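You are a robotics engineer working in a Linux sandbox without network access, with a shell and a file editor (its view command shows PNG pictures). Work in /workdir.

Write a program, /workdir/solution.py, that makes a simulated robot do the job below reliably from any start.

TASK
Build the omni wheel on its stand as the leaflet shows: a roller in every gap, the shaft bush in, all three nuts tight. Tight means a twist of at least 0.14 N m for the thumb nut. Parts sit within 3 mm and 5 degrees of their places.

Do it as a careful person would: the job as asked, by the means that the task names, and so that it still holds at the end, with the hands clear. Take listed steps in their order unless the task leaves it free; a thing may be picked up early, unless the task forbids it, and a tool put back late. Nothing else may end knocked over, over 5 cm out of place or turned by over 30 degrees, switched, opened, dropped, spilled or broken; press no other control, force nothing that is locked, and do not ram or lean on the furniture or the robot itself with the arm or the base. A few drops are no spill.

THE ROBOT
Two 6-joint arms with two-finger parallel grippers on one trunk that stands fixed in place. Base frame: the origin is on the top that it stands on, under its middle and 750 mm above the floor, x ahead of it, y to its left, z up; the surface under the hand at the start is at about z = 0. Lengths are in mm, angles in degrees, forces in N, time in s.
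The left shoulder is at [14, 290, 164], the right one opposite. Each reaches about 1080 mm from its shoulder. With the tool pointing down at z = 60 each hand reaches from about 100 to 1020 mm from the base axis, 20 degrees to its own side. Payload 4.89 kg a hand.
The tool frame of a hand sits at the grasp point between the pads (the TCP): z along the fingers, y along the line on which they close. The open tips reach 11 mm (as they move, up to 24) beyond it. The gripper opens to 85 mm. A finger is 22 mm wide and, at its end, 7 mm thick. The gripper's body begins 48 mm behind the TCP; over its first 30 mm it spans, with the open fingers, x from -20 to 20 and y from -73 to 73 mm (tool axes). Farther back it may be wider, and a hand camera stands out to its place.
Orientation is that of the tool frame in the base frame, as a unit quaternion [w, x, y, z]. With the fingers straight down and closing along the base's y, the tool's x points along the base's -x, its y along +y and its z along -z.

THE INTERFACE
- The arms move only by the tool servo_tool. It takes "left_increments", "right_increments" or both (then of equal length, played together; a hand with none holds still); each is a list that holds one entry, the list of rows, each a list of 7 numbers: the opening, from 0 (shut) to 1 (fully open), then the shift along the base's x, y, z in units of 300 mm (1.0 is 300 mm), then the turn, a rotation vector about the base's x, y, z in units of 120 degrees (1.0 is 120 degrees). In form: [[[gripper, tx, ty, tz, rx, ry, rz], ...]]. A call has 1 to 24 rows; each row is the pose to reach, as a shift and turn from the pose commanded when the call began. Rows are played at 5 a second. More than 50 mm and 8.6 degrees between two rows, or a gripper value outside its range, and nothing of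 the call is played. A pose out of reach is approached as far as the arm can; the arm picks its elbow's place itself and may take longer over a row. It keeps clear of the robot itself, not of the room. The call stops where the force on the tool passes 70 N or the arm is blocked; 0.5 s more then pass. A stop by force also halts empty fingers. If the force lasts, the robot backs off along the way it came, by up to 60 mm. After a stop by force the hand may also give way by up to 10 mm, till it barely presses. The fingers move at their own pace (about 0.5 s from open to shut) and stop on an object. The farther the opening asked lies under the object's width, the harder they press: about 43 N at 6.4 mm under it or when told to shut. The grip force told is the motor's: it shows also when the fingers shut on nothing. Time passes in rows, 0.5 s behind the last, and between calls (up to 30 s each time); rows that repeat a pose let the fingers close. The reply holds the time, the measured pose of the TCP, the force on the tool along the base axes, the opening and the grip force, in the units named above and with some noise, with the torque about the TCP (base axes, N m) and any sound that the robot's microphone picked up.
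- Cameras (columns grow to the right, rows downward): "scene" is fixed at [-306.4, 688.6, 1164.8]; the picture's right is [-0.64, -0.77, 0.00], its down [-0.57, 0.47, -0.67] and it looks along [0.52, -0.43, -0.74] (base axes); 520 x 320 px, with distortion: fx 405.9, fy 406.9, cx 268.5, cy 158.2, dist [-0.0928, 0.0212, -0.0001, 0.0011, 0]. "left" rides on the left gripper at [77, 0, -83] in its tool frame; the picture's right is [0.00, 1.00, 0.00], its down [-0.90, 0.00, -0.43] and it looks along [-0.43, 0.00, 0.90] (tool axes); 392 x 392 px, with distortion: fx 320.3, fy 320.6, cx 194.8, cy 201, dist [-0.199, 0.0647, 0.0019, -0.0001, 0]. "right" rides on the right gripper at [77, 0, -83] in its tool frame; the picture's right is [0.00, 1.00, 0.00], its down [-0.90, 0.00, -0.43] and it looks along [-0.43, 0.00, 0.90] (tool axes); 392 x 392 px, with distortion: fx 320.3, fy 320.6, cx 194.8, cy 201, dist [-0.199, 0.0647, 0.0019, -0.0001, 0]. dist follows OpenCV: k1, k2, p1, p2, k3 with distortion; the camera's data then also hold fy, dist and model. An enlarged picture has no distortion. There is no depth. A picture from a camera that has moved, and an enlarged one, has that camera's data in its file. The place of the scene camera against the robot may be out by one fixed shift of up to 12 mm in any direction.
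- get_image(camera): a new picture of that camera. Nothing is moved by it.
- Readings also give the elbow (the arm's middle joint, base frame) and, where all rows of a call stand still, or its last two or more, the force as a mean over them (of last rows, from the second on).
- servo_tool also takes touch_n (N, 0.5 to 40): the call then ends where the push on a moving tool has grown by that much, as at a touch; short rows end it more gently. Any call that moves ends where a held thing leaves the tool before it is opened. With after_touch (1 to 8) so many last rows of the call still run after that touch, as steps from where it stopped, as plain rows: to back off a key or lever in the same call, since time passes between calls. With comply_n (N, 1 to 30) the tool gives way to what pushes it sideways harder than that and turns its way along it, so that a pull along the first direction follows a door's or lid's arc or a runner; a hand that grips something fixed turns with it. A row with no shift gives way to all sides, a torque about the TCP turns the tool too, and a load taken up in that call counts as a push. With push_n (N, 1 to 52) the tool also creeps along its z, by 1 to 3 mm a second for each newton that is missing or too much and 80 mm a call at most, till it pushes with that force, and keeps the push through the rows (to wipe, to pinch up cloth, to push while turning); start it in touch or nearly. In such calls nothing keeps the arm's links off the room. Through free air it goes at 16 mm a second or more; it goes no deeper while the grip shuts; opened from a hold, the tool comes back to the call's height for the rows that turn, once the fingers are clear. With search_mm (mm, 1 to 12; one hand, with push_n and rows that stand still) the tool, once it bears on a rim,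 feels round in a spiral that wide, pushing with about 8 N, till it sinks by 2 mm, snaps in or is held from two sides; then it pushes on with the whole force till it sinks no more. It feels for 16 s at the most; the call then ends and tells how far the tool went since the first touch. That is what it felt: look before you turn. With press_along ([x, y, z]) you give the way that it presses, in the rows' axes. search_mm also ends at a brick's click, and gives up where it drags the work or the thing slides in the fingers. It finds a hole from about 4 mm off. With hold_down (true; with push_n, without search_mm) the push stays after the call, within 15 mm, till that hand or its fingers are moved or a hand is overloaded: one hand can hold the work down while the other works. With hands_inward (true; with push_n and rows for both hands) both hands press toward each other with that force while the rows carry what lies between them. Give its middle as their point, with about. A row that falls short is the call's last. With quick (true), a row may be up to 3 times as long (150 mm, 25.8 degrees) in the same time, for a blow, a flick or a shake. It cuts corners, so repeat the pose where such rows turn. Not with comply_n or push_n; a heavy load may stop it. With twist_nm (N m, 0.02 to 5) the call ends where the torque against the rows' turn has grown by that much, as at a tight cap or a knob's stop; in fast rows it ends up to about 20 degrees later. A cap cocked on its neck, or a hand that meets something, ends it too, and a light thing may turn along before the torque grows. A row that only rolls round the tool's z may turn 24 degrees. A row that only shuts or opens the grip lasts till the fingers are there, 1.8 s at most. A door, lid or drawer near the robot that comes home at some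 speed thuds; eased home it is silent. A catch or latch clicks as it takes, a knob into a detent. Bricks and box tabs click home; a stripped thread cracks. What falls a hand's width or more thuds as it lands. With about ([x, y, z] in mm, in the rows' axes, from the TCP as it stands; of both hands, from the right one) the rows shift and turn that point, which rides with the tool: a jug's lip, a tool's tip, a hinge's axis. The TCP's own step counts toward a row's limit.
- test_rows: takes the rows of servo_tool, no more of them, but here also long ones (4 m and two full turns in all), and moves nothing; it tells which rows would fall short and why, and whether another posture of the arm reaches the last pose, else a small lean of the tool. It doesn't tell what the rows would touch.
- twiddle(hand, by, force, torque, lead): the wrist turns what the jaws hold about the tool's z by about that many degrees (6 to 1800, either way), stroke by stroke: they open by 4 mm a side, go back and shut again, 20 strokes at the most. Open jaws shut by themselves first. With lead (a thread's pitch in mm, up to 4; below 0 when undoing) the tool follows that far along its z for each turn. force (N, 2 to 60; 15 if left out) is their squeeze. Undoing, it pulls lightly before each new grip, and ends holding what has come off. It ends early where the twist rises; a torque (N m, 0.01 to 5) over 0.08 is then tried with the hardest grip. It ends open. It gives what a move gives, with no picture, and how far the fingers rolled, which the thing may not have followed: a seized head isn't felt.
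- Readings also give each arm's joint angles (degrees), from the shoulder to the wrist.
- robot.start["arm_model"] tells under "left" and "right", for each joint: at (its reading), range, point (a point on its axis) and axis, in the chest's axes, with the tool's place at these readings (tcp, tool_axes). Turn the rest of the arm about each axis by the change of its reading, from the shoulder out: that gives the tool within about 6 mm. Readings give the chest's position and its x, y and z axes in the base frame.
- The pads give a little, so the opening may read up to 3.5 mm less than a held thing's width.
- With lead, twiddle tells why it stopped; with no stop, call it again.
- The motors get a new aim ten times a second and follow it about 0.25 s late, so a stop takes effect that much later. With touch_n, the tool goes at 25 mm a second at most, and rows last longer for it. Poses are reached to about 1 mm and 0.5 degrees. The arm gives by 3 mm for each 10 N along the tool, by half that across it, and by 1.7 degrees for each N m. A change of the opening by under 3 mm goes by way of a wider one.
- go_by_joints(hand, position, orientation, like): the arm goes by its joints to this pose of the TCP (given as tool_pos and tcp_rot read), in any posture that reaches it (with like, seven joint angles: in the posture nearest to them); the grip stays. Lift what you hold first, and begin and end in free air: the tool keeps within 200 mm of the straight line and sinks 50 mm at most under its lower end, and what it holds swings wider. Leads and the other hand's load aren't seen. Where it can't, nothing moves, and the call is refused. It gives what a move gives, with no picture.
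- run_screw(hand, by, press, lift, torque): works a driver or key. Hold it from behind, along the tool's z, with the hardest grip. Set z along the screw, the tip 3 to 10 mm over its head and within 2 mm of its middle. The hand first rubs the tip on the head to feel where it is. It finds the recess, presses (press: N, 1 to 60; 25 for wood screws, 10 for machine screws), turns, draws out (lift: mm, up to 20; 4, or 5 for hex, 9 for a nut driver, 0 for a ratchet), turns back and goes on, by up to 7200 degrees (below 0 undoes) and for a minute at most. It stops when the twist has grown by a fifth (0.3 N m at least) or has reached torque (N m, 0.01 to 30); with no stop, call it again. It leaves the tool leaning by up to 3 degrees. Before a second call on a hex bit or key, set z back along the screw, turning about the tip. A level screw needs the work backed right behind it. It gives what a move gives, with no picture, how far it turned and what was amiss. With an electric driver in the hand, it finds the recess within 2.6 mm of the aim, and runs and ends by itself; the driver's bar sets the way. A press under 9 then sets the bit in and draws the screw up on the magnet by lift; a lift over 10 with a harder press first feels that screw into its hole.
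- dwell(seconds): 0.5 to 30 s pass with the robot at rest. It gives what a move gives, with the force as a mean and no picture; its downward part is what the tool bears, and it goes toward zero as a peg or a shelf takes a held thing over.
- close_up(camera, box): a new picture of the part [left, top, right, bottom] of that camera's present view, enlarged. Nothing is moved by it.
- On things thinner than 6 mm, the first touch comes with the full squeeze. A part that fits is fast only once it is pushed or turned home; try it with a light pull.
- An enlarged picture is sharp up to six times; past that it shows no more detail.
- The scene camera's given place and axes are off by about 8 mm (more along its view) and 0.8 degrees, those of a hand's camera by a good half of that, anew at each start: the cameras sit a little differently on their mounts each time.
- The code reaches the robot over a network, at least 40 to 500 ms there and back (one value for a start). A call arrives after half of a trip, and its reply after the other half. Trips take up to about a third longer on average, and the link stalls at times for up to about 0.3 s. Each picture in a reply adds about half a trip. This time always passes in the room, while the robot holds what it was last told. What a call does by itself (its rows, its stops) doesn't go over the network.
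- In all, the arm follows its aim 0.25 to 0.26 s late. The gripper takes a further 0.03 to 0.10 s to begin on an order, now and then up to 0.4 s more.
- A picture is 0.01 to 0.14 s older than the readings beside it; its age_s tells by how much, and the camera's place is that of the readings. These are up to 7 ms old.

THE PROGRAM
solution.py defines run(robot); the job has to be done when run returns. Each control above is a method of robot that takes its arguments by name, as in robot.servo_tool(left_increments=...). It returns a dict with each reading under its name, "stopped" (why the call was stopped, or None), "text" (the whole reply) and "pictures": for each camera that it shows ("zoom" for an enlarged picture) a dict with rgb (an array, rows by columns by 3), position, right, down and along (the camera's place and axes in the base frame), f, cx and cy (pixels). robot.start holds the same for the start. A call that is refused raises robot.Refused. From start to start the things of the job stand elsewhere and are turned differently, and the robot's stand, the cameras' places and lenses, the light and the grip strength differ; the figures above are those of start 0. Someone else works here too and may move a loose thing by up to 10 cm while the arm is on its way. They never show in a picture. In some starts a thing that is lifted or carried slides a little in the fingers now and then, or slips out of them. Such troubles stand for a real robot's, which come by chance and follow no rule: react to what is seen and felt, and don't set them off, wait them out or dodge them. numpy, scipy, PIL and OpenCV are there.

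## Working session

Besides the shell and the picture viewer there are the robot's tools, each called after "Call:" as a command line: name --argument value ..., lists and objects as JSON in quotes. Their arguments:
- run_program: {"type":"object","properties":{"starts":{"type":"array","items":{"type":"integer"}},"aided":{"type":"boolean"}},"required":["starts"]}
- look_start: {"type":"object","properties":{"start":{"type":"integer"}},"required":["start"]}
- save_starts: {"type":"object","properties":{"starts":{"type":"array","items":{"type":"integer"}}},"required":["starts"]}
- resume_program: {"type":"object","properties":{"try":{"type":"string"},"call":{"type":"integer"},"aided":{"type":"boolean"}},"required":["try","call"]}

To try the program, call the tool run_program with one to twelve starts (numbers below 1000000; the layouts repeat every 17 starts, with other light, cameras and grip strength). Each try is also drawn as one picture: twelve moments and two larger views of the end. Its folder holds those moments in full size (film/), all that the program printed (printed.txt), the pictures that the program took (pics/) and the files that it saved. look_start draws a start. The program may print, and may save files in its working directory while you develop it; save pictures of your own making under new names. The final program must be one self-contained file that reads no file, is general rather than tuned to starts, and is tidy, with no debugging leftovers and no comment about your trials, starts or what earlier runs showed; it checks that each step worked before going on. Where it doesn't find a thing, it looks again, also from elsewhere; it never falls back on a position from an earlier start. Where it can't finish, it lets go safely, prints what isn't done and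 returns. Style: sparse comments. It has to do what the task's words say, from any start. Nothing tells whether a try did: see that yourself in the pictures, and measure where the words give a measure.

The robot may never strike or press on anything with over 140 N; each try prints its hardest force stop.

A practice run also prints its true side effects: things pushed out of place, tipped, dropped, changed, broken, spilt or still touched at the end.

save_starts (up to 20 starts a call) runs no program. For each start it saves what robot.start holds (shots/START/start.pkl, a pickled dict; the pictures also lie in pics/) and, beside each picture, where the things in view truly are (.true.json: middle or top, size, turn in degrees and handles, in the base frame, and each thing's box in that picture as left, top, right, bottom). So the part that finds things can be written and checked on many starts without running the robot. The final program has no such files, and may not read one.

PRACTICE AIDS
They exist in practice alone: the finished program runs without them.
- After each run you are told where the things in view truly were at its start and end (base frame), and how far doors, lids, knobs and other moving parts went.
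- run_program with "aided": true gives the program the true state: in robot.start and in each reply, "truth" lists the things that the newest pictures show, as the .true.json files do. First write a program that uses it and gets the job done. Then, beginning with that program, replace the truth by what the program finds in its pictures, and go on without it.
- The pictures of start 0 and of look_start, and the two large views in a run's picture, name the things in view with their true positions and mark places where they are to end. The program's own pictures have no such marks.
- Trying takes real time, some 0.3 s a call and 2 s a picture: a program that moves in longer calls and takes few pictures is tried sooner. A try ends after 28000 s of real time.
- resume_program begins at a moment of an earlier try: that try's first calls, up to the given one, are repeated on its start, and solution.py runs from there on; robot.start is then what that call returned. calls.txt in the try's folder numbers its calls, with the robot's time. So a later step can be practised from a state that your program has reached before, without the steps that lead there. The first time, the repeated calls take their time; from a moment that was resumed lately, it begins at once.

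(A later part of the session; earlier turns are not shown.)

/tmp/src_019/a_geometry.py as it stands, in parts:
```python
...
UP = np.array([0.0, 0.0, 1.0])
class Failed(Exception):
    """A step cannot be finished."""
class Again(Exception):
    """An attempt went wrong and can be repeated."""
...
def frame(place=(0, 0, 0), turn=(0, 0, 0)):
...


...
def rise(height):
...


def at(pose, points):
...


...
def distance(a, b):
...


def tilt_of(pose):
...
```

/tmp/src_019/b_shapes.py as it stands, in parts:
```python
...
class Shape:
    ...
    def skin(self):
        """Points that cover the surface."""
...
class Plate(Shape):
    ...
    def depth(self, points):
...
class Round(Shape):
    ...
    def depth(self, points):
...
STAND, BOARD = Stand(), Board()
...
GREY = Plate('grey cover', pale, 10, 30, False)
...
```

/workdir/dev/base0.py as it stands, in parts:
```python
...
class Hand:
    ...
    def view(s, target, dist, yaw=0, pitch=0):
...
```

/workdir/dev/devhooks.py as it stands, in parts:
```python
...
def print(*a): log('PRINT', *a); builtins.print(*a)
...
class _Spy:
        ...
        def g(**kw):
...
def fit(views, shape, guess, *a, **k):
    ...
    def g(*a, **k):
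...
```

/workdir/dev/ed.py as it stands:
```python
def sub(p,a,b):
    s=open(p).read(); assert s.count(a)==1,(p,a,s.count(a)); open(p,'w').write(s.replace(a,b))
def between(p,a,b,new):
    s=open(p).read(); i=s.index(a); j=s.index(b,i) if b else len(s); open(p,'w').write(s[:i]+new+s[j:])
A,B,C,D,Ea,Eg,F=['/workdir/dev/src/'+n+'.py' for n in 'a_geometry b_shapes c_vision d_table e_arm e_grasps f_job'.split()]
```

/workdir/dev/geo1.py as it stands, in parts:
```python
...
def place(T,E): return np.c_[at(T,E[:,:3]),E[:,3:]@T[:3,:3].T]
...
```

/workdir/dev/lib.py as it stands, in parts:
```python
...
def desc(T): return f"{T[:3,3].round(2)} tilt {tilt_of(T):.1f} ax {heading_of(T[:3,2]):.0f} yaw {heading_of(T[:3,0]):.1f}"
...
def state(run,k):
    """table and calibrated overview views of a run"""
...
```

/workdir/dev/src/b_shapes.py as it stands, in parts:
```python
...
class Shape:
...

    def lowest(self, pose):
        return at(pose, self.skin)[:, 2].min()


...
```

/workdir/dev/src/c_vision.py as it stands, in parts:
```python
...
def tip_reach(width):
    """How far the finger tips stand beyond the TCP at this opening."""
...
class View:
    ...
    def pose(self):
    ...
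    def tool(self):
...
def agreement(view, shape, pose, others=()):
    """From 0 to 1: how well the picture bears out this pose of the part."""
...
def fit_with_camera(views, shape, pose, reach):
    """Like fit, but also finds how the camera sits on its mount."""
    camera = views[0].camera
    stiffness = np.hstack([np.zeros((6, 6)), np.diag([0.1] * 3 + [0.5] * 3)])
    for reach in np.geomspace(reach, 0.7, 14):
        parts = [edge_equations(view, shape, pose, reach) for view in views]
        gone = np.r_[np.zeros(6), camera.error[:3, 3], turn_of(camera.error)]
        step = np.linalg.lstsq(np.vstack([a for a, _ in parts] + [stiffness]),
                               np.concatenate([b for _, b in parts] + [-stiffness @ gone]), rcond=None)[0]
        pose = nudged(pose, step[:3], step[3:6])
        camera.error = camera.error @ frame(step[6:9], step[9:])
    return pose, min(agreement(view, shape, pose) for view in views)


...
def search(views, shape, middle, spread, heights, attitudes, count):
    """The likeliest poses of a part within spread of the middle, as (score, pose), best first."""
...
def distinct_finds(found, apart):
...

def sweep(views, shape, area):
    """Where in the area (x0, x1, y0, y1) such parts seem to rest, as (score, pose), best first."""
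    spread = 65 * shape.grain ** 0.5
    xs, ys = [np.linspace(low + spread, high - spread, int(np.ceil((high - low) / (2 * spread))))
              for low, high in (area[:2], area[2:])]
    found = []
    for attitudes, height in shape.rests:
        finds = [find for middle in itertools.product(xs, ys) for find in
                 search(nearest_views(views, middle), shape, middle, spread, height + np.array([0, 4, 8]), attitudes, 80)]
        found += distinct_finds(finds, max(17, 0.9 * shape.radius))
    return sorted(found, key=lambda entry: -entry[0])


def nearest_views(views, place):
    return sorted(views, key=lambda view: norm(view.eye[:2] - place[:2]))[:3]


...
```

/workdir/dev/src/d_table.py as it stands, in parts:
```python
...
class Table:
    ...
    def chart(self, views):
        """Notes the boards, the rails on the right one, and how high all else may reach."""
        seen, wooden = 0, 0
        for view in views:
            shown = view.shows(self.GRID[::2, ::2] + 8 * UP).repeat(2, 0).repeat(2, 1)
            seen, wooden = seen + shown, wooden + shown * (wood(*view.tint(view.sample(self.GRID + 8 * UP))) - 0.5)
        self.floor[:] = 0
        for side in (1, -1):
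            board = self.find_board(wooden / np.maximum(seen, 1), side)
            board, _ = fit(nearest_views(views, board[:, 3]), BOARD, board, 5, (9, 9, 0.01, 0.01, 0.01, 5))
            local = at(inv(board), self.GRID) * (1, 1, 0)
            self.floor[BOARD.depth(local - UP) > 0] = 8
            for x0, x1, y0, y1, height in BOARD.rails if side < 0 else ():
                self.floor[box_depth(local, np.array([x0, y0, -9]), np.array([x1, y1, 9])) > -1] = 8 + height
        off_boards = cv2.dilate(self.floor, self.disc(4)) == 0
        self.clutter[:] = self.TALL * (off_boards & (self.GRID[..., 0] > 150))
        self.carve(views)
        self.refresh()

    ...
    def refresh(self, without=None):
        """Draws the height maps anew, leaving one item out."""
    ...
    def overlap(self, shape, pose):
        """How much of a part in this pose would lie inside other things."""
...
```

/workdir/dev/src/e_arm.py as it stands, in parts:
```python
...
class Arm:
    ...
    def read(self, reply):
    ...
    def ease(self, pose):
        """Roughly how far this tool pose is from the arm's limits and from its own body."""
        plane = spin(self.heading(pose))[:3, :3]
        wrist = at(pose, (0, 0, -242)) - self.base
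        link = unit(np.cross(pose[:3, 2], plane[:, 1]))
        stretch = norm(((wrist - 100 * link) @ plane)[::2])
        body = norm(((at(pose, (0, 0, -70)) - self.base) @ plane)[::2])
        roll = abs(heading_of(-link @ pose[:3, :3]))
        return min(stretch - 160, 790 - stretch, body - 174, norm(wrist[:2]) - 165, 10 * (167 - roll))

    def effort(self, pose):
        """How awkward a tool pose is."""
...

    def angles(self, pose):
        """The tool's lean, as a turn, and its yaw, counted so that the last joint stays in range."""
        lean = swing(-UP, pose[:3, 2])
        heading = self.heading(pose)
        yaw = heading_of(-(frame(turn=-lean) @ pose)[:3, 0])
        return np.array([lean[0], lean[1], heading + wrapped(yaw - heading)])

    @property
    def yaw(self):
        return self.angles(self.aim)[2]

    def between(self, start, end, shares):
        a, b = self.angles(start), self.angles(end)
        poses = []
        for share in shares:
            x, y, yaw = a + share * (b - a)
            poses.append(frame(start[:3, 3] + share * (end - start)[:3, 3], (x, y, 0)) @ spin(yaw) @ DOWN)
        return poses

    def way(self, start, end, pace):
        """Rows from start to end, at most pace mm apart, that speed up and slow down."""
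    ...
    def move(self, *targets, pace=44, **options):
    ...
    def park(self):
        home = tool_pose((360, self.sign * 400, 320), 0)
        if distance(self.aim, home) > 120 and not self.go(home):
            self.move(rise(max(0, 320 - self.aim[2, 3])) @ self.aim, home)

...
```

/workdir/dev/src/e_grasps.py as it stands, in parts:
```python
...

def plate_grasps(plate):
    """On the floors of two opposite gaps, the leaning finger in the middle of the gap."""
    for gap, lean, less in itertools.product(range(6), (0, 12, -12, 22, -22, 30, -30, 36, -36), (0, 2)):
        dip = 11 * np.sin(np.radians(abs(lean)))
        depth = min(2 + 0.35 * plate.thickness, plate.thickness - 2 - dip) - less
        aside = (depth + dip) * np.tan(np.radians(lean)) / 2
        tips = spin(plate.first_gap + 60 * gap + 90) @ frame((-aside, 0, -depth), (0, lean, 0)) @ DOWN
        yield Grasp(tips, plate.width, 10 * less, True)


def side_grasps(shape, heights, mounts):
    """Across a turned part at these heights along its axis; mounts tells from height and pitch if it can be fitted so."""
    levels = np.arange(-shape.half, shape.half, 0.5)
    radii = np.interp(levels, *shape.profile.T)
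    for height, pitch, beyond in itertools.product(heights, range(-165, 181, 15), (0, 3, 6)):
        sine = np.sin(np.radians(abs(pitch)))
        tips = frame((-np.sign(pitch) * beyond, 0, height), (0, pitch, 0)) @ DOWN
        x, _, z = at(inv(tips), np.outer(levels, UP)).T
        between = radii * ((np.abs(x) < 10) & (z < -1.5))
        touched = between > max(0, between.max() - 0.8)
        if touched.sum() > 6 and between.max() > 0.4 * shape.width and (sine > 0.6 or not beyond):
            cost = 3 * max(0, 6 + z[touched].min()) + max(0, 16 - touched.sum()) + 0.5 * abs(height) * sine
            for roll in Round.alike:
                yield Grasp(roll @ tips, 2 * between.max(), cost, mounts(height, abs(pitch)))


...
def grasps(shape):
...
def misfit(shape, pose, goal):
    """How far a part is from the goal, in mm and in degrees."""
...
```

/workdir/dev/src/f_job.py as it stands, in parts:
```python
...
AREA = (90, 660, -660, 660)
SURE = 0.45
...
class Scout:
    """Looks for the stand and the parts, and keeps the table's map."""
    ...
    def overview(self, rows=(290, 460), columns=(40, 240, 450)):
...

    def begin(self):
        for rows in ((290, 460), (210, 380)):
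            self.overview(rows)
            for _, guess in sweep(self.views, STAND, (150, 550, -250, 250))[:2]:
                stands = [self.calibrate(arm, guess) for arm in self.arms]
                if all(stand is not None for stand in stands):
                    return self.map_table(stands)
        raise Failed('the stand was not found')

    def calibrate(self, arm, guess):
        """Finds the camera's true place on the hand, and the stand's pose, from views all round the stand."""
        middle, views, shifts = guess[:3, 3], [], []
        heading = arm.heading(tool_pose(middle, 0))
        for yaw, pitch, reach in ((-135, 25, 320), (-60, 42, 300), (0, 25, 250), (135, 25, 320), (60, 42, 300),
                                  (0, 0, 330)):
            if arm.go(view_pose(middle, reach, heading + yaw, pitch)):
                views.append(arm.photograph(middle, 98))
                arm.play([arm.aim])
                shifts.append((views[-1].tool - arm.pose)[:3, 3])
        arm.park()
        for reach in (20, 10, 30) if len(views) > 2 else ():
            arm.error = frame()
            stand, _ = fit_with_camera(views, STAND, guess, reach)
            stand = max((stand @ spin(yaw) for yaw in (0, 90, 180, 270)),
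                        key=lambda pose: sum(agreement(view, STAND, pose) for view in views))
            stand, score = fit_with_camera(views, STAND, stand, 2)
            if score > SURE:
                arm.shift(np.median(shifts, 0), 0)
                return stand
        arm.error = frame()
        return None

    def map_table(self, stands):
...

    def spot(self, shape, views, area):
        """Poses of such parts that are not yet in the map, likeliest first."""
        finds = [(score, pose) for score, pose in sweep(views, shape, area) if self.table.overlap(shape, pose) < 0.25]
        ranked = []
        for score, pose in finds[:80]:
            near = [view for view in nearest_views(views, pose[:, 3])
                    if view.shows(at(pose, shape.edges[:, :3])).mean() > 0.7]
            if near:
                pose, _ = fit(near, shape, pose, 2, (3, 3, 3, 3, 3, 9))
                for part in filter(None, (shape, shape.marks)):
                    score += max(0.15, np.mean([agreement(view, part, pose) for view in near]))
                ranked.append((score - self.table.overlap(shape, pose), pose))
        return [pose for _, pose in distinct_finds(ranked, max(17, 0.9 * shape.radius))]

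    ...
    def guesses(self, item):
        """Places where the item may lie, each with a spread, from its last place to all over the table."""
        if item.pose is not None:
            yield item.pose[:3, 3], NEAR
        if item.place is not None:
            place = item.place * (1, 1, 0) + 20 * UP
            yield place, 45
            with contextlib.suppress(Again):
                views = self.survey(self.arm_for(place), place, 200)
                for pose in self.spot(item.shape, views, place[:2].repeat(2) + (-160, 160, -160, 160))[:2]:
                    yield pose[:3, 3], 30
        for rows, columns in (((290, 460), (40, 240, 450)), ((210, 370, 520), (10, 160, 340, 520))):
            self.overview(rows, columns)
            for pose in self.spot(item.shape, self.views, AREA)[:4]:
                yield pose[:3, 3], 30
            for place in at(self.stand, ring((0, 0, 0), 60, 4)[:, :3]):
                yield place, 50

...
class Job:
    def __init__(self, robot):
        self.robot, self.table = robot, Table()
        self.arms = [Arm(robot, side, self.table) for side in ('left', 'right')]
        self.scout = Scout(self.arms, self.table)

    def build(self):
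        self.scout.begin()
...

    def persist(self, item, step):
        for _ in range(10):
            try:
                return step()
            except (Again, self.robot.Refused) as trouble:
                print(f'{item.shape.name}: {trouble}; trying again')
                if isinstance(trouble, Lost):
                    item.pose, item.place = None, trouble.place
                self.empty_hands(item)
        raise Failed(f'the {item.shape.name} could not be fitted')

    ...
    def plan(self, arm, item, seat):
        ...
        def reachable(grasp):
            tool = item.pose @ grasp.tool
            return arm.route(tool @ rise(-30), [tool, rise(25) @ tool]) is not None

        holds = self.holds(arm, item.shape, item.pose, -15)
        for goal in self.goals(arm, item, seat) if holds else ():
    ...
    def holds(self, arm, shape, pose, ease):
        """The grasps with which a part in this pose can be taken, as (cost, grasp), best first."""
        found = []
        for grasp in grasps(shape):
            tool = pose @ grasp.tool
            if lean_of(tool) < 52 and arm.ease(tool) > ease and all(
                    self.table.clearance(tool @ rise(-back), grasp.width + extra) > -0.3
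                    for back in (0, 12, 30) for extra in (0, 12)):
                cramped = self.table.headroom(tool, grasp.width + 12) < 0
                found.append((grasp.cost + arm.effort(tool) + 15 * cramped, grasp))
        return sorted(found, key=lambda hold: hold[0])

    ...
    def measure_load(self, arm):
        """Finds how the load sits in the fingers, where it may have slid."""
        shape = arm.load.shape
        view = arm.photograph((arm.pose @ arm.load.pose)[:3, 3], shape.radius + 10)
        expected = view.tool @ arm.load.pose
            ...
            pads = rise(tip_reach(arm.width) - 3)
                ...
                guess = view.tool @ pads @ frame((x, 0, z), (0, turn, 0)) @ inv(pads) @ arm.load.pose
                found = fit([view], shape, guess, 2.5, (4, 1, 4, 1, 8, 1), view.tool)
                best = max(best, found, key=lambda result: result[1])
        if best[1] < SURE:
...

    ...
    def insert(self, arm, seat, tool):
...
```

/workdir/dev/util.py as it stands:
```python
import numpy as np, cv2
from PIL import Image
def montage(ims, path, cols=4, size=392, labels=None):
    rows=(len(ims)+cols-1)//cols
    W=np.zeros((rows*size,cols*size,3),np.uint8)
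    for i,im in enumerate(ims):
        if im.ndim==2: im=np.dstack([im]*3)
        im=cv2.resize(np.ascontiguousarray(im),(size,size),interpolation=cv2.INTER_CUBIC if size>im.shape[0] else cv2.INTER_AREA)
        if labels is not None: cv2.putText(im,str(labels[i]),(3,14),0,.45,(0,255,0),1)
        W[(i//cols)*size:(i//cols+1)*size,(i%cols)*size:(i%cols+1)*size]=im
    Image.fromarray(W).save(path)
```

View /tmp/s.png

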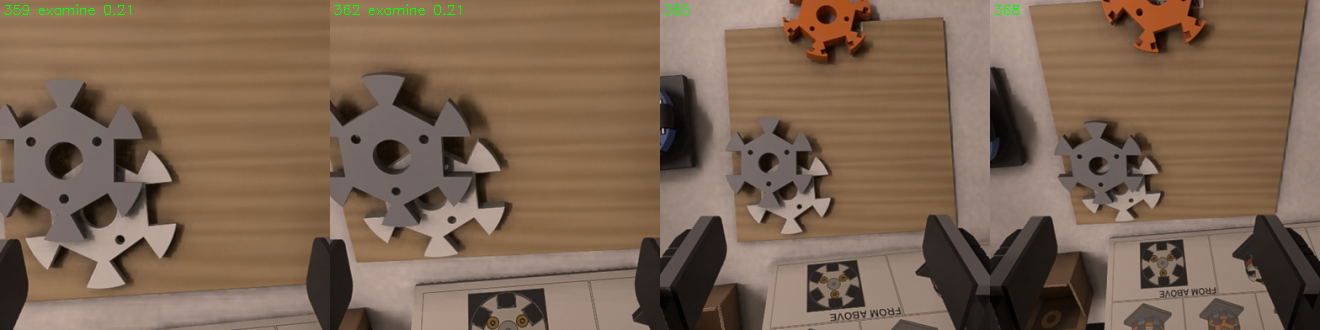

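```bash
cd /workdir/runs && grep -B7 -A3 "fingers met" 025_start53/log.txt | cut -c1-210; echo; grep -B22 -A8 "does not go in" 025_start40/log.txt | cut -c1-200
```

```text
[620 984s]   grip 25.7 -> 25.8 [364.42  51.55 115.01] err [ 0.   0.1 -0.1] F [0.1 0.6 0. ]
[625 989s]   fit check_seated nut [622, 625] [359.23  49.88  93.86] tilt 0.7 ax -111 yaw -0.3 d [0.86 0.55 0.36] [ 0.6 -0.3  0. ] score 0.81
[625 989s] === STEP 19 nut real 1234
[631 998s]   examine right nut [ 195.6 -244.8    7.2] 10 [628, 631] -> [ 196.81 -244.38    8.47] tilt 1.0 ax 95 yaw -0.2 score 0.83
[632 998s]   plan REST [ 280.  -220.    17.5] tilt 0.0 ax 0 yaw 0.0 pick [-1. 15.  5.] put [-4. 14. 15.] [-0.   -6.17 18.01]
[635 1003s]   fit pick nut [635] [ 196.75 -244.11    8.37] tilt 0.2 ax -136 yaw 95.0 d [-0.06  0.27 -0.09] [ 0.2 -0.2  0. ] score 0.86
[637 1007s]       < servo_tool {'touch_n': 6} stopped in row 6 (right hand): the force on the tool changed by as much as was asked; the commanded pose now l | STOP [204.5, -242.8, 33.4] [-0.4, 0.3, 1.0] 32.2
[638 1008s] PRINT nut: the fingers met something; trying again
[644 1014s]   examine right nut [ 196.7 -244.1    8.4] 10 [641, 644] -> [ 197.13 -244.37    7.96] tilt 1.6 ax -173 yaw 179.7 score 0.79
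[645 1014s]   plan REST [ 280.  -220.    17.5] tilt 0.0 ax 0 yaw 0.0 pick [-2. 15.  7.] put [-4. 14. 15.] [-6.17  0.   22.01]
[648 1019s]   fit pick nut [648] [ 197.16 -244.19    7.88] tilt 0.4 ax 158 yaw -172.8 d [ 0.03  0.18 -0.09] [-0.1 -0.4 -0. ] score 0.86
[650 1023s]       < servo_tool {'touch_n': 6} stopped in row 7 (right hand): the force on the tool changed by as much as was asked; the commanded pose now l | STOP [203.6, -243.0, 33.2] [0.7, 0.1, 0.4] 32.3
[651 1024s] PRINT nut: the fingers met something; trying again
[657 1030s]   examine right nut [ 197.2 -244.2    7.9] 10 [654, 657] -> [ 196.77 -244.35    8.43] tilt 1.3 ax 105 yaw 59.5 score 0.80
[658 1030s]   plan REST [ 280.  -220.    17.5] tilt 0.0 ax 0 yaw 0.0 pick [ 0. 15. -0.] put [-4. 14. 15.] [-1.6  -5.96 18.01]
[661 1035s]   fit pick nut [661] [ 196.83 -244.08    8.34] tilt 0.1 ax 31 yaw 104.5 d [ 0.06  0.27 -0.1 ] [-0.   0.1  0. ] score 0.86

[637 859s]   fit measure_load bush [637] [326.79 -50.11 137.72] tilt 9.3 ax -150 yaw 60.3 d [-1.75 -1.02  0.64] [-1.2  2.  -0. ] score 0.36
[637 859s]   fit measure_load bush [637] [331.26 -48.75 144.61] tilt 9.3 ax -147 yaw 60.3 d [ 0.9  -0.72 -0.19] [-0.8  2.3  0.1] score 0.42
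[637 859s]   fit measure_load bush [637] [327.17 -49.77 133.4 ] tilt 12.1 ax -150 yaw 60.5 d [-0.46 -0.16  0.18] [ 0.2 -0.4 -0. ] score 0.25
[637 859s]   fit measure_load bush [637] [338.36 -45.26 133.91] tilt 13.1 ax -146 yaw 60.7 d [ 0.57 -1.56 -4.4 ] [ 1.4 -0.7  0.2] score 0.73
[637 859s]   fit measure_load bush [637] [339.38 -44.72 133.09] tilt 14.6 ax -147 yaw 60.8 d [ 2.5  -0.49 -1.37] [ 2.2 -2.1  0.2] score 0.74
[637 859s]   fit measure_load bush [637] [336.64 -45.87 142.06] tilt 11.0 ax -149 yaw 60.4 d [-2.06 -2.7  -0.12] [-0.2  0.7  0. ] score 0.41
[637 859s]   fit measure_load bush [637] [338.49 -45.1  132.16] tilt 12.4 ax -147 yaw 60.6 d [ 2.52 -0.34  1.56] [ 0.9 -0.2  0.2] score 0.72
[639 864s]       < servo_tool {'touch_n': 6} stopped in row 10 (right hand): the force on the tool changed by as much as was asked; the commanded pose now  | STOP [337.6, -45.7, 158.2] [0.5, 0.2, 0.8]
[641 866s]   fit measure_load bush [641] [329.67 -50.2  135.91] tilt 0.3 ax 39 yaw 60.1 d [ 0.21 -0.27  0.  ] [ 0.  0. -0.] score 0.75
[643 870s]       < servo_tool {'touch_n': 6} stopped in row 10 (right hand): the force on the tool changed by as much as was asked; the commanded pose now  | STOP [336.4, -43.9, 158.4] [0.2, -0.2, 2.4
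[645 871s]   fit measure_load bush [645] [329.61 -49.03 134.61] tilt 0.3 ax 39 yaw 60.1 d [ 0.03 -0.01 -0.  ] [ 0.  0. -0.] score 0.75
[647 875s]       < servo_tool {'touch_n': 6} stopped in row 10 (right hand): the force on the tool changed by as much as was asked; the commanded pose now  | STOP [338.3, -44.2, 157.8] [-0.2, -0.4, 1.
[649 877s]   fit measure_load bush [649] [331.36 -48.92 135.21] tilt 0.3 ax 44 yaw 60.1 d [-0.08  0.01  0.  ] [-0. -0.  0.] score 0.77
[651 881s]       < servo_tool {'touch_n': 6} stopped in row 11 (right hand): the force on the tool changed by as much as was asked; the commanded pose now  | STOP [337.6, -43.2, 158.2] [-0.1, -0.1, 0.
[653 882s]   fit measure_load bush [653] [329.47 -49.34 133.81] tilt 0.3 ax 42 yaw 60.1 d [ 0.03  0.   -0.  ] [-0. -0.  0.] score 0.76
[655 887s]       < servo_tool {'touch_n': 6} stopped in row 11 (right hand): the force on the tool changed by as much as was asked; the commanded pose now  | STOP [336.2, -44.4, 158.3] [1.3, 0.3, 0.5]
[657 888s]   fit measure_load bush [657] [327.92 -49.28 134.71] tilt 0.3 ax 50 yaw 60.1 d [ 0.03  0.03 -0.  ] [ 0. -0.  0.] score 0.76
[659 892s]       < servo_tool {'touch_n': 6} stopped in row 11 (right hand): the force on the tool changed by as much as was asked; the commanded pose now  | STOP [336.0, -45.0, 158.3] [1.1, 0.6, 0.1]
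[661 894s]   fit measure_load bush [661] [328.29 -50.42 135.54] tilt 0.1 ax 13 yaw 60.1 d [ 0.03 -0.01 -0.  ] [ 0. -0. -0.] score 0.75
[663 898s]       < servo_tool {'touch_n': 6} stopped in row 10 (right hand): the force on the tool changed by as much as was asked; the commanded pose now  | STOP [336.6, -46.0, 158.6] [-0.2, 1.4, 1.2
[665 899s]   fit measure_load bush [665] [330.95 -50.96 134.34] tilt 0.1 ax 11 yaw 60.0 d [-0.04 -0.    0.  ] [-0. -0.  0.] score 0.77
[667 904s]       < servo_tool {'touch_n': 6} stopped in row 10 (right hand): the force on the tool changed by as much as was asked; the commanded pose now  | STOP [338.8, -45.7, 158.3] [-0.7, 0.4, 1.6
[668 905s] PRINT bush: it does not go in; trying again
[672 914s]   grip 43.4 -> 43.6 [ 222.21 -264.8    83.08] err [-1.44  0.94  0.23] F [-1.1  0.   1. ]
[679 921s]   examine right bush [ 218.  -267.2   38.7] 10 [676, 679] -> [ 215.91 -265.3    39.01] tilt 0.2 ax 93 yaw -1.8 score 0.78
[680 921s]       < test_rows {} right hand would fall short: row 9, 10, 11, 12, 13, 17 (row 9: the arm would meet the robot's body; short by 4    
[681 921s]       < test_rows {} right hand would fall short: row 19, 20, 23 (row 19: the arm would meet the robot's body; short by 11.0 mm and    
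[682 921s]       < test_rows {} right hand would fall short: row 12, 13, 14, 15, 19 (row 12: the arm would meet the robot's body; short by 11.    
[683 921s]       < test_rows {} right hand would fall short: row 19, 20, 23 (row 19: the arm would meet the robot's body; short by 12.0 mm and    
[684 921s]       < test_rows {} right hand would fall short: row 10, 11, 12, 17 (row 10: the arm would meet the robot's body; short by 6.0 mm     
[685 921s]       < test_rows {} right hand would fall short: row 23 (row 23: the arm would meet the robot's body; short by 9.0 mm and 0.0 degr    
```

```bash
cd /workdir/runs && for s in 40 51 52 53 55 56 61 65; do echo "== $s"; grep -E "stroke -?[1-9]|STEP (18|19|20|21)" 025_start$s/log.txt | awk '/STEP/{printf "\n  "; next} {printf "%s>%s ", $5, $7; g=$NF} END{print " gf " g}' | sed 's/0\.//g'; done
```

```text
== 40

  18>inf 18>inf 18>inf 18>inf 18>57 18>30 25>inf 25>4 
  18>inf 18>inf 18>inf 18>inf 18>63 18>28 25>34 
  18>inf 18>inf 18>28 18>2 25>inf 25>4 
  18>3 18>6 25>11 
  18>33 18>0 25>inf 25>inf  gf 29.7
== 51

  18>inf 18>inf 18>inf 18>inf 18>inf 18>inf 18>inf 18>18 18>16 25>23 
  18>inf 18>inf 18>inf 18>inf 18>14 18>8 25>15 
  18>inf 18>inf 18>inf 18>inf 18>48 18>9 25>14 
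  18>25 18>28 25>inf 25>38 
  18>15 18>16 25>20  gf 27.9
== 52

  18>inf 18>inf 18>inf 18>inf 18>55 18>24 25>inf 25>inf 
  18>inf 18>inf 18>inf 18>47 18>15 25>inf 25>inf 
  18>inf 18>inf 18>inf 18>inf 18>30 18>35 25>inf 25>inf 
  18>36 18>3 25>inf 25>inf 
  18>17 18>19 25>inf 25>inf  gf 19.9
== 53

  18>inf 18>inf 18>inf 18>inf 18>62 18>3 25>12 
  18>inf 18>inf 18>inf 18>inf 18>26 18>0 25>3 
  18>inf 18>inf 18>inf 18>inf 18>56 18>14 25>17 
  18>12 18>12 25>14 
  18>2 18>3 25>6  gf 37.3
== 55

  18>inf 18>inf 18>inf 18>inf 18>inf 18>inf 18>49 18>14 25>18 
  18>inf 18>inf 18>inf 18>inf 18>53 18>19 25>27 
  18>inf 18>inf 18>inf 18>inf 18>51 18>16 25>23 
  18>16 18>17 25>inf 25>26 
  18>3 18>31 25>inf 25>34  gf 22.3
== 56

  18>inf 18>inf 18>inf 18>inf 18>inf 18>33 18>35 25>inf 25>inf 
  18>inf 18>inf 18>inf 18>30 18>40 25>inf 25>inf 
  18>inf 18>inf 18>inf 18>inf 18>10 18>10 25>13 
  18>3 18>4 25>9 
  18>9 18>12 25>inf 25>inf  gf 24.0
== 61

  18>inf 18>inf 18>inf 18>inf 18>inf 18>inf 18>inf 18>inf 18>28 18>7 25>8 
  18>inf 18>inf 18>inf 18>inf 18>inf 18>61 18>4 25>38 
  18>inf 18>inf 18>inf 18>inf 18>22 18>19 25>24 
  18>10 18>13 25>inf 25>inf 
  18>3 18>4 25>8  gf 26.4
== 65

  18>inf 18>inf 18>inf 18>inf 18>inf 18>25 18>1 25>22 
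  18>inf 18>inf 18>inf 18>61 18>3 25>8 
  18>inf 18>inf 18>inf 18>17 18>16 25>22 
  18>4 18>6 25>4 
  18>6 18>7 25>10  gf 35.9
```

```bash
cd /workdir/runs && awk '/=== STEP 17/,/=== STEP 18/' 025_start40/log.txt | grep -v "test_rows" | awk '!(/measure_load/ && seen[$1]++>0)' | cut -c1-230 | sed 's/stopped in row/row/; s/(right hand): the force on the tool changed by as much as was asked; the commanded pose now//' | awk 'NR<12 || NR>24'; echo; awk '/=== STEP 19/,/=== STEP 20/' 025_start53/log.txt | sed -n 14,24p | cut -c1-200; cd ../dev; python3 show.py 025_start40 637 641 645 649
```

```text
[614 833s] === STEP 17 bush real 940
[622 843s]   examine right bush [ 216.3 -268.3   38.9] 10 [619, 622] -> [ 217.64 -267.75   38.71] tilt 0.3 ax 43 yaw -1.1 score 0.75
[627 843s]   plan seat pick [-3. 15. 13.] put [-8. 13. 30.] [ 5.15 -2.97 44.18]
[630 848s]   fit pick bush [630] [ 217.99 -267.2    38.65] tilt 0.2 ax -82 yaw 43.4 d [ 0.35  0.55 -0.05] [ 0.2  0.  -0. ] score 0.74
[633 853s]   grip 23.0 -> 31.4 [ 224.51 -267.8    82.88] err [ 0.68 -1.81  0.05] F [0.  0.8 0.4]
[637 859s]   fit measure_load bush [637] [330.07 -50.04 139.35] tilt 1.0 ax -33 yaw 59.9 d [ 0.94 -1.29  0.02] [ 0.7  0.6 -0. ] score 0.64
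[639 864s]       < servo_tool {'touch_n': 6} row 10   | STOP [337.6, -45.7, 158.2] [0.5, 0.2, 0.8] 31.4
[641 866s]   fit measure_load bush [641] [329.67 -50.2  135.91] tilt 0.3 ax 39 yaw 60.1 d [ 0.21 -0.27  0.  ] [ 0.  0. -0.] score 0.75
[643 870s]       < servo_tool {'touch_n': 6} row 10   | STOP [336.4, -43.9, 158.4] [0.2, -0.2, 2.4] 31.4
[645 871s]   fit measure_load bush [645] [329.61 -49.03 134.61] tilt 0.3 ax 39 yaw 60.1 d [ 0.03 -0.01 -0.  ] [ 0.  0. -0.] score 0.75
[647 875s]       < servo_tool {'touch_n': 6} row 10   | STOP [338.3, -44.2, 157.8] [-0.2, -0.4, 1.0] 31.4
[686 921s]   plan seat pick [-1. 15.  3.] put [-8. 13. 30.] [-0.   -5.94 44.18]
[689 926s]   fit pick bush [689] [ 215.98 -265.25   38.93] tilt 0.2 ax -96 yaw 93.2 d [ 0.07  0.05 -0.07] [ 0.2 -0.  -0. ] score 0.75
[692 931s]   grip 23.0 -> 31.6 [ 222.21 -266.4    83.68] err [ 0.28 -1.36  0.53] F [-0.3 -0.5  0.1]
[696 936s]   fit measure_load bush [696] [330.86 -49.05 138.68] tilt 1.1 ax -57 yaw 120.0 d [ 0.61 -0.76  0.01] [ 0.7  0.4 -0. ] score 0.68
[699 944s]   grip 38.6 -> 38.1 [334.71 -46.7  118.88] err [-0.21 -0.32  0.36] F [-0.3 -0.2 -0.9]
[703 949s]   grip 0.0 -> 0.2 [330.11 -50.1  146.48] err [ 0.32 -0.61 -0.34] F [0.7 0.8 0.2]
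[704 953s]       < servo_tool {'touch_n': 15} row 12   | STOP [329.8, -50.1, 121.9] [-0.4, 0.7, -0.3] 0.2
[706 956s]   grip 50.0 -> 49.5 [327.01 -49.7  155.78] err [-2.59 -0.25 -1.01] F [ 0.4  0.6 -0.9]
[710 958s]   fit check_seated bush [707, 710] [330.29 -48.95  66.39] tilt 0.3 ax -54 yaw 0.2 d [ 0.52  0.49 -0.61] [ 0.2  0.2 -0. ] score 0.74
[710 958s] === STEP 18 nut real 1060

[661 1035s]   fit pick nut [661] [ 196.83 -244.08    8.34] tilt 0.1 ax 31 yaw 104.5 d [ 0.06  0.27 -0.1 ] [-0.   0.1  0. ] score 0.86
[664 1040s]   grip 11.0 -> 19.8 [ 202.52 -244.25   26.61] err [-0.44 -0.12  0.24] F [0.  0.5 0.7]
[668 1044s]   fit measure_load nut [668] [ 280.41 -218.85   36.31] tilt 0.2 ax -118 yaw 119.9 d [-0.3   0.13 -0.05] [ 0. -0.  0.] score 0.86
[670 1048s]       < servo_tool {'touch_n': 2} stopped in row 7 (right hand): the force on the tool changed by as much as was asked; the commanded pose now l | STOP [285.2, -218.0, 34.9] [0.6, 0.3, 0.2
[671 1050s]   grip 31.8 -> 31.6 [ 285.22 -218.55   34.61] err [-0.61  0.21 -0.  ] F [ 0.3 -0.4 -0.5]
[678 1057s]   examine right nut [ 280.  -220.    17.5] 10 [675, 678] -> [ 279.67 -219.2    15.46] tilt 2.4 ax -101 yaw -119.4 score 0.83
[679 1057s]   plan seat pick [ 0. -0. 19.] put [ 0. -0. 45.] [ 0.   -0.   22.82]
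[682 1061s]   fit pick nut [682] [ 279.93 -219.38   15.4 ] tilt 0.1 ax -40 yaw -100.6 d [ 0.26 -0.18 -0.06] [0. 0. 0.] score 0.84
[685 1066s]   grip 11.0 -> 19.2 [ 279.32 -219.95   38.51] err [-0.59 -0.59  0.25] F [ 0.7 -0.3  0.1]
[689 1073s]   fit measure_load nut [689] [315.21  73.02 116.41] tilt 0.2 ax 142 yaw -75.4 d [-0.49 -0.64 -0.39] [ 0. -0.  0.] score 0.88
[691 1077s]       < servo_tool {'touch_n': 6} stopped in row 6 (right hand): the force on the tool changed by as much as was asked; the commanded pose now l | STOP [317.1, 75.1, 122.9] [0.8, 1.6, -1.0
```

View /tmp/s.png

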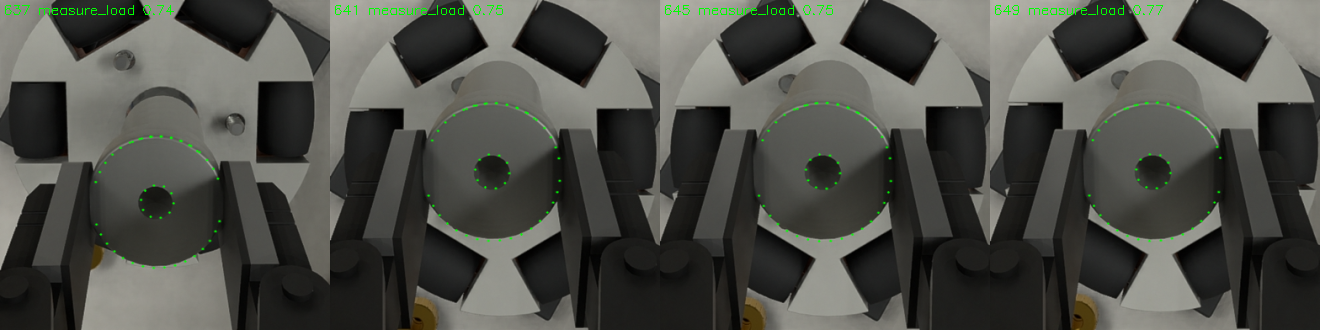

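```bash
cd /workdir/dev && python3 show.py 025_start53 628 635 648 661 raw; ls ../runs/025_start53 ../runs/025_start53/film | head -40; python3 - <<'E'
import cv2,numpy as np,glob
a=cv2.imread('/tmp/s.png'); f=sorted(glob.glob('/workdir/runs/025_start53/film/*'))
b=[cv2.imread(x) for x in (f[0],f[9])]; b=np.hstack([cv2.resize(x,(660,int(660*x.shape[0]/x.shape[1]))) for x in b])
cv2.imwrite('/tmp/s.png',np.vstack([a,b]))
E
```

```text
../runs/025_start53:
calls.txt
film
film.png
fits.pkl
log.txt
pics
printed.txt
solution.py
state1.z
state10.z
state11.z
state12.z
state13.z
state14.z
state15.z
state16.z
state17.z
state18.z
state19.z
state2.z
state20.z
state21.z
state3.z
state4.z
state5.z
state6.z
state7.z
state8.z
state9.z
views.pkl

../runs/025_start53/film:
00_0s.png
01_32s.png
02_79s.png
03_113s.png
04_227s.png
05_325s.png
06_505s.png
```

View /tmp/s.png

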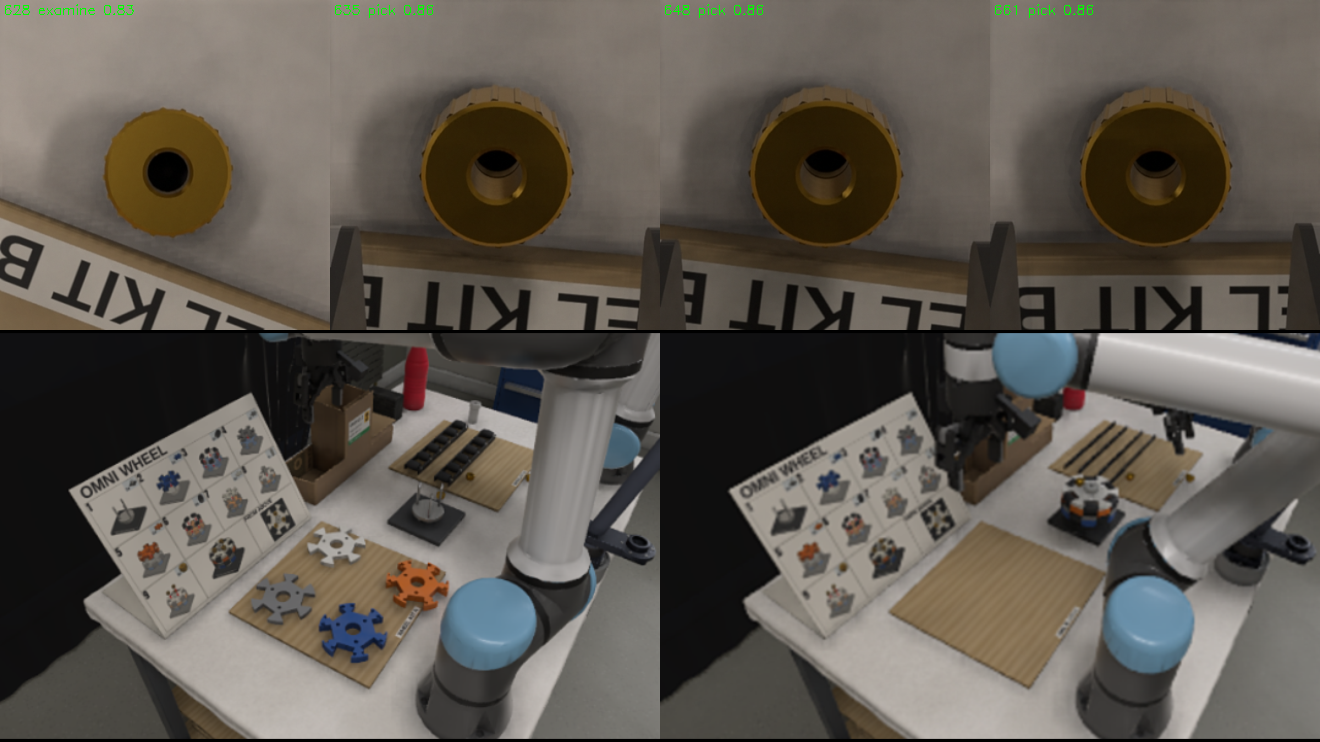

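```bash
cd /workdir/dev && cp -r src /tmp/src_025 && python3 - <<'E'
from ed import *
sub(C,'''        camera.error = camera.error @ frame(step[6:9], step[9:])
    return pose, min(agreement(view, shape, pose) for view in views)''','''        camera.error = camera.error @ frame(step[6:9], step[9:])
    return pose, np.median([agreement(view, shape, pose) for view in views])''')
between(C,'def sweep(','def nearest_views','''def sweep(views, shape, area, highest=8):
    """Where in the area (x0, x1, y0, y1) such parts seem to rest on things up to that high, as (score, pose)."""
    spread, lifts = 65 * shape.grain ** 0.5, np.arange(0, highest + 1, 4)
    xs, ys = [np.linspace(low + spread, high - spread, int(np.ceil((high - low) / (2 * spread))))
              for low, high in (area[:2], area[2:])]
    found = []
    for attitudes, height in shape.rests:
        finds = [find for middle in itertools.product(xs, ys)
                 for find in search(nearest_views(views, middle), shape, middle, spread, height + lifts, attitudes, 80)]
        found += distinct_finds(finds, max(17, 0.4 * shape.radius))
    return sorted(found, key=lambda entry: -entry[0])


''')
sub(C,'max(17, 0.4 * shape.radius)','shape.apart')
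sub(B,'''    def lowest(self, pose):''','''    @property
    def apart(self):
        """How far two finds must lie from each other to count as two parts."""
        return np.clip(0.9 * self.radius, 17, 32)

    def lowest(self, pose):''')
sub(F,'distinct_finds(ranked, max(17, 0.9 * shape.radius))','distinct_finds(ranked, shape.apart)')
sub(F,'''    def spot(self, shape, views, area):
        """Poses of such parts that are not yet in the map, likeliest first."""
        finds = [(score, pose) for score, pose in sweep(views, shape, area) if self.table.overlap(shape, pose) < 0.25]
''','''    def spot(self, shape, views, area, highest=8):
        """Poses of such parts that are not yet in the map, likeliest first."""
        finds = [find for find in sweep(views, shape, area, highest) if self.table.overlap(shape, find[1]) < 0.25]
''')
sub(F,"place[:2].repeat(2) + (-160, 160, -160, 160))[:2]","place[:2].repeat(2) + (-160, 160, -160, 160), 24)[:2]")
sub(F,"self.spot(item.shape, self.views, AREA)[:4]","self.spot(item.shape, self.views, AREA, 24)[:4]")
between(F,'    def begin(self):','    def calibrate','''    def begin(self):
        for rows in ((290, 460), (210, 380), (250, 420)):
            with contextlib.suppress(Again):
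                self.overview(rows)
                for _, guess in sweep(self.views, STAND, (150, 550, -200, 200))[:1]:
                    stands = [self.calibrate(arm, guess) for arm in self.arms]
                    return self.map_table(stands)
        raise Failed('the stand was not found')

''')
sub(F,'''        arm.error = frame()
        return None
''','''        arm.error = frame()
        raise Again('the stand does not show clearly')
''')
sub(F,"            if score > SURE:\n                arm.shift","            if score > 0.55:\n                arm.shift")
sub(Ea,'self.sign * 400, 320','self.sign * 470, 320')
sub(Ea,'''        """Roughly how far this tool pose is from the arm's limits and from its own body."""''','''        """Roughly how far this tool pose is from the arm's limits, from its own body and from the parked arm."""''')
sub(Ea,'''        return min(stretch - 160, 790 - stretch, body - 174, norm(wrist[:2]) - 165, 10 * (167 - roll))''',
'''        inward = max(-self.sign * pose[1, 3], -self.sign * (wrist + self.base)[1])
        return min(stretch - 160, 790 - stretch, body - 174, norm(wrist[:2]) - 165, 10 * (167 - roll), 250 - inward)''')
sub(Ea,"distance(self.aim, home) > 120","distance(self.aim, home) > 40")
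sub(D,"BOARD.depth(local - UP) > 0","BOARD.depth(local - UP) > -1")
sub(F,'''                found = fit([view], shape, guess, 2.5, (4, 1, 4, 1, 8, 1), view.tool)
                best = max(best, found, key=lambda result: result[1])''','''                found = fit([view], shape, guess, 2.5, (4, 1, 4, 1, 8, 1), view.tool)
                best = max(best, found, key=lambda result: result[1] - 0.008 * sum(misfit(shape, result[0], expected)))''')
sub(Eg,'''        if touched.sum() > 6 and between.max() > 0.4 * shape.width and (sine > 0.6 or not beyond):
''','''        skin = at(inv(tips), shape.skin)
        grazed = skin[(np.abs(skin[:, 0]) < 12.5) & (skin[:, 2] < 1), 1].max(initial=0.4 * shape.width + 1)
        if touched.sum() > 6 and between.max() > grazed - 1 and (sine > 0.6 or not beyond):
''')
sub(F,'''        self.scout = Scout(self.arms, self.table)
''','''        self.scout = Scout(self.arms, self.table)
        self.tried = []
''')
sub(F,'''                found.append((grasp.cost + arm.effort(tool) + 15 * cramped, grasp))''','''                tries = sum(same_hold(tool, other) for other in self.tried)
                found.append((grasp.cost + arm.effort(tool) + 15 * cramped + 25 * max(0, tries - 1), grasp))''')
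sub(F,'''        tool = item.pose @ grasp.tool
        arm.move(tool @ rise(-20))
''','''        tool = item.pose @ grasp.tool
        self.tried.append(tool)
        arm.move(tool @ rise(-20))
''')
sub(F,'''    def persist(self, item, step):
        for _ in range(10):
''','''    def persist(self, item, step):
        self.tried = []
        for _ in range(14):
''')
sub(Eg,'''def plate_grasps(plate):''','''def same_hold(tool, other):
    return distance(tool, other) < 10 and np.abs(tool[:3, 1:3].T @ other[:3, 1:3]).trace() > 1.98


def plate_grasps(plate):''')
E
python3 - <<'E'
import sys; sys.path.insert(0,'/workdir/dev')
from lib import *
import collections
old={}
exec(''.join(open(f).read() for f in sorted(glob.glob('/tmp/src_025/*.py'))),old)
for nm in ('ROLLER','BUSH','NUT'):
    def key(g): 
        t=g.tool@rise(tip_reach(g.width)); return (round(t[2,3],1),round(180-tilt_of(t)),round(norm(t[:2,3])),round(g.width,1),bool(g.mounts))
    a={key(g) for g in old['grasps'](old[nm])}; b={key(g) for g in grasps(globals()[nm])}
    print(nm,len(a),len(b)); print(' dropped',[tuple(float(x) for x in k[:4]) for k in sorted(a-b)]); print(' new',sorted(b-a))
E
```

```text
ROLLER 30 30
 dropped []
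 new []
BUSH 72 67
 dropped [(0.0, 45.0, 0.0, 27.3), (0.0, 45.0, 3.0, 27.3), (0.0, 60.0, 6.0, 27.3), (22.0, 105.0, 0.0, 27.3), (22.0, 120.0, 0.0, 27.3)]
 new []
NUT 78 78
 dropped []
 new []
```

```bash
cd /workdir/dev && sed -i 's/np.abs(skin\[:, 0\]) < 12.5/np.abs(skin[:, 0]) < 14/' src/e_grasps.py && python3 - <<'E'
import sys; sys.path.insert(0,'/workdir/dev')
from lib import *
old={}
exec(''.join(open(f).read() for f in sorted(glob.glob('/tmp/src_025/*.py'))),old)
for nm in ('ROLLER','BUSH','NUT'):
    def key(g): 
        t=g.tool@rise(tip_reach(g.width)); return (round(t[2,3],1),round(180-tilt_of(t)),round(norm(t[:2,3])),round(g.width,1),bool(g.mounts))
    a={key(g) for g in old['grasps'](old[nm])}; b={key(g) for g in grasps(globals()[nm])}
    print(nm,len(a),len(b)); print(' dropped',[tuple(float(x) for x in k[:4]) for k in sorted(a-b)])
E
cat t14.py; RUN=019_start35 timeout 500 python3 t14.py 17 25 3 2>&1 | tail -30 | cut -c1-200
```

```text
ROLLER 30 30
 dropped []
BUSH 72 66
 dropped [(0.0, 45.0, 0.0, 27.3), (0.0, 45.0, 3.0, 27.3), (0.0, 60.0, 3.0, 27.3), (0.0, 60.0, 6.0, 27.3), (22.0, 105.0, 0.0, 27.3), (22.0, 120.0, 0.0, 27.3)]
NUT 78 78
 dropped []
from lib import *
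import sys
class R:
    Refused=KeyError; start=pickle.load(open('../shots/5/start.pkl','rb'))
    def test_rows(s,**k): return {'text':'ok'}
t,V,O,st=state(os.environ.get('RUN','018_start22'),int(sys.argv[1])); job=Job(R()); job.table=job.scout.table=t; job.scout.stand=st['stand']
for a in job.arms: a.table=t
item=[i for i in t.loose if i.shape is ORDER[len(t.built)-1]][0]; S=item.shape; seat=job.seat(S); t.refresh(item)
rng=np.random.default_rng(int(sys.argv[3]) if len(sys.argv)>3 else 0); n=0
while n<int(sys.argv[2]):
    att=[UPRIGHT,INVERTED,0,0,0][rng.integers(5)]
    if np.isscalar(att) or S is ROLLER: att=spin(rng.uniform(0,360))@frame(turn=(0,88 if S is BUSH else 90,0))
    p=np.array([rng.uniform(170,560),rng.uniform(-540,150),0]); pts=at(frame(p)@att,S.skin); h=t.heights[t.cells(pts)]
    if h.max()>12: continue
    n+=1; p[2]=(h-pts[:,2]).max(); item.pose=frame(p)@att; item.place=p; out=[]; d=desc(item.pose); t0=time.time()
    for k in range(5):
        arm=job.arms[int(item.place[1]<st['stand'][1,3]+100)]; arm.aim=arm.pose=tool_pose((400,arm.sign*250,200),0)
        pl=job.plan(arm,item,seat)
        if pl is None:
            def go(target,then): 
                if arm.route(target,then) is None: return False
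                raise StopIteration(then)
            arm.go=go
            try: job.shove(arm,item)
            except Again: out.append('NONE'); break
            except StopIteration as e:
                a,b=e.args[0]; w=unit((b-a)[:3,3]); out.append(f'shove({heading_of(w):.0f},z{a[2,3]-23.8:.0f})'); q=nudged(item.pose,35*w); pts=at(q,S.skin); item.pose=nudged(q,(t.heights[t.cells(pts)]-pts[:,2]).max()*UP); item.place=item.pose[:3,3]; continue
        g,goal,tool=pl; out.append(f"{'seat' if goal is seat else round(tilt_of(goal))}({lean_of(item.pose@g.tool):.0f},{lean_of(tool):.0f},c{g.cost:.0f})")
        if goal is seat: break
        item.pose=unrolled(S,rise(-2.5)@goal); item.place=item.pose[:3,3]
    print(p.round(),round(tilt_of(att)),round(heading_of(att[:3,2])),*out,f'{time.time()-t0:.0f}s')
[ 482. -138.   15.] 88 85 90(2,0,c0) 0(47,45,c5) seat(0,0,c2) 9s
[ 207. -241.   38.] 0 0 seat(0,0,c2) 0s
[ 543. -344.   15.] 88 -94 90(45,0,c15) 0(45,45,c5) seat(0,0,c2) 9s
[ 286. -323.   23.] 88 -10 0(43,45,c5) seat(0,0,c2) 1s
[ 518. -136.   30.] 0 0 seat(15,15,c5) 0s
[ 472. -519.   31.] 180 -90 90(45,47,c0) 0(45,45,c5) seat(0,0,c2) 10s
[ 316. -477.   22.] 88 -105 0(43,45,c8) seat(0,0,c2) 1s
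[ 251. -105.   27.] 88 -25 90(15,0,c15) 0(45,45,c5) seat(0,0,c2) 9s
[ 490. -244.   39.] 180 -90 90(45,47,c0) 0(45,45,c5) seat(0,0,c2) 10s
[210.  46.  15.] 88 -44 90(2,0,c0) 0(45,45,c5) seat(0,0,c2) 9s
[284.  61.  31.] 180 -90 90(45,47,c0) 0(45,45,c5) seat(0,0,c2) 10s
[ 247. -416.   38.] 0 0 seat(15,15,c5) 0s
[ 463. -149.   23.] 88 -91 0(43,45,c5) seat(0,0,c2) 1s
[ 502. -423.   23.] 88 74 90(15,0,c15) 0(45,45,c5) seat(0,0,c2) 8s
[ 413. -121.   26.] 88 -13 90(2,0,c0) 0(47,45,c5) seat(0,0,c2) 7s
[ 203. -406.   22.] 88 133 90(45,0,c15) 0(45,45,c5) seat(0,0,c2) 8s
[ 219. -335.   23.] 88 -51 0(45,45,c11) seat(0,0,c2) 1s
[362.  46.  31.] 180 -90 90(45,47,c21) 0(45,45,c8) seat(0,0,c2) 9s
[ 253. -164.   23.] 88 -105 90(2,0,c0) 0(45,45,c5) seat(0,0,c2) 11s
[190. -71.  15.] 88 -106 90(2,0,c15) 0(45,45,c5) seat(0,0,c2) 8s
[ 374. -157.   31.] 180 -90 90(45,45,c0) 0(45,45,c5) seat(0,0,c2) 8s
[ 219. -208.   22.] 88 178 0(50,45,c8) seat(0,0,c2) 1s
[ 306. -208.   39.] 180 -90 90(45,45,c0) 0(45,45,c5) seat(0,0,c2) 8s
[383.  96.  38.] 0 0 seat(0,0,c2) 0s
[498. -27.  30.] 0 0 seat(0,0,c2) 0s
```

```bash
cd /workdir/dev && cat > t21.py <<'E'
from lib import *
t,V,O,st=state('025_start62',8)
item=[i for i in t.loose if i.shape is GREY][0]; item.pose=None; t.refresh(item)
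s=Scout(None,t); place=np.array([409.9,197.5,20])
t0=time.time()
for p in s.spot(GREY,[V[365],V[368]],place[:2].repeat(2)+(-160,160,-160,160),24): print(desc(p))
print(time.time()-t0); t0=time.time()
for p in s.spot(GREY,[V[k] for k in V if 369<k<393],AREA,24): print(desc(p))
print(time.time()-t0)
E
python3 t21.py
```

```text
[398.62 123.19  27.24] tilt 0.8 ax 23 yaw 114.3
[565.27 170.45  26.2 ] tilt 2.4 ax 108 yaw 91.7
[538.68 196.44  34.82] tilt 2.7 ax -77 yaw 112.5
0.975928783416748
[398.54 122.86  28.52] tilt 0.6 ax 13 yaw 114.5
[564.6  212.74  31.1 ] tilt 2.5 ax -70 yaw 36.7
10.497450351715088
```

```bash
cd /workdir/dev && python3 build.py
```

```text
1745 lines
```

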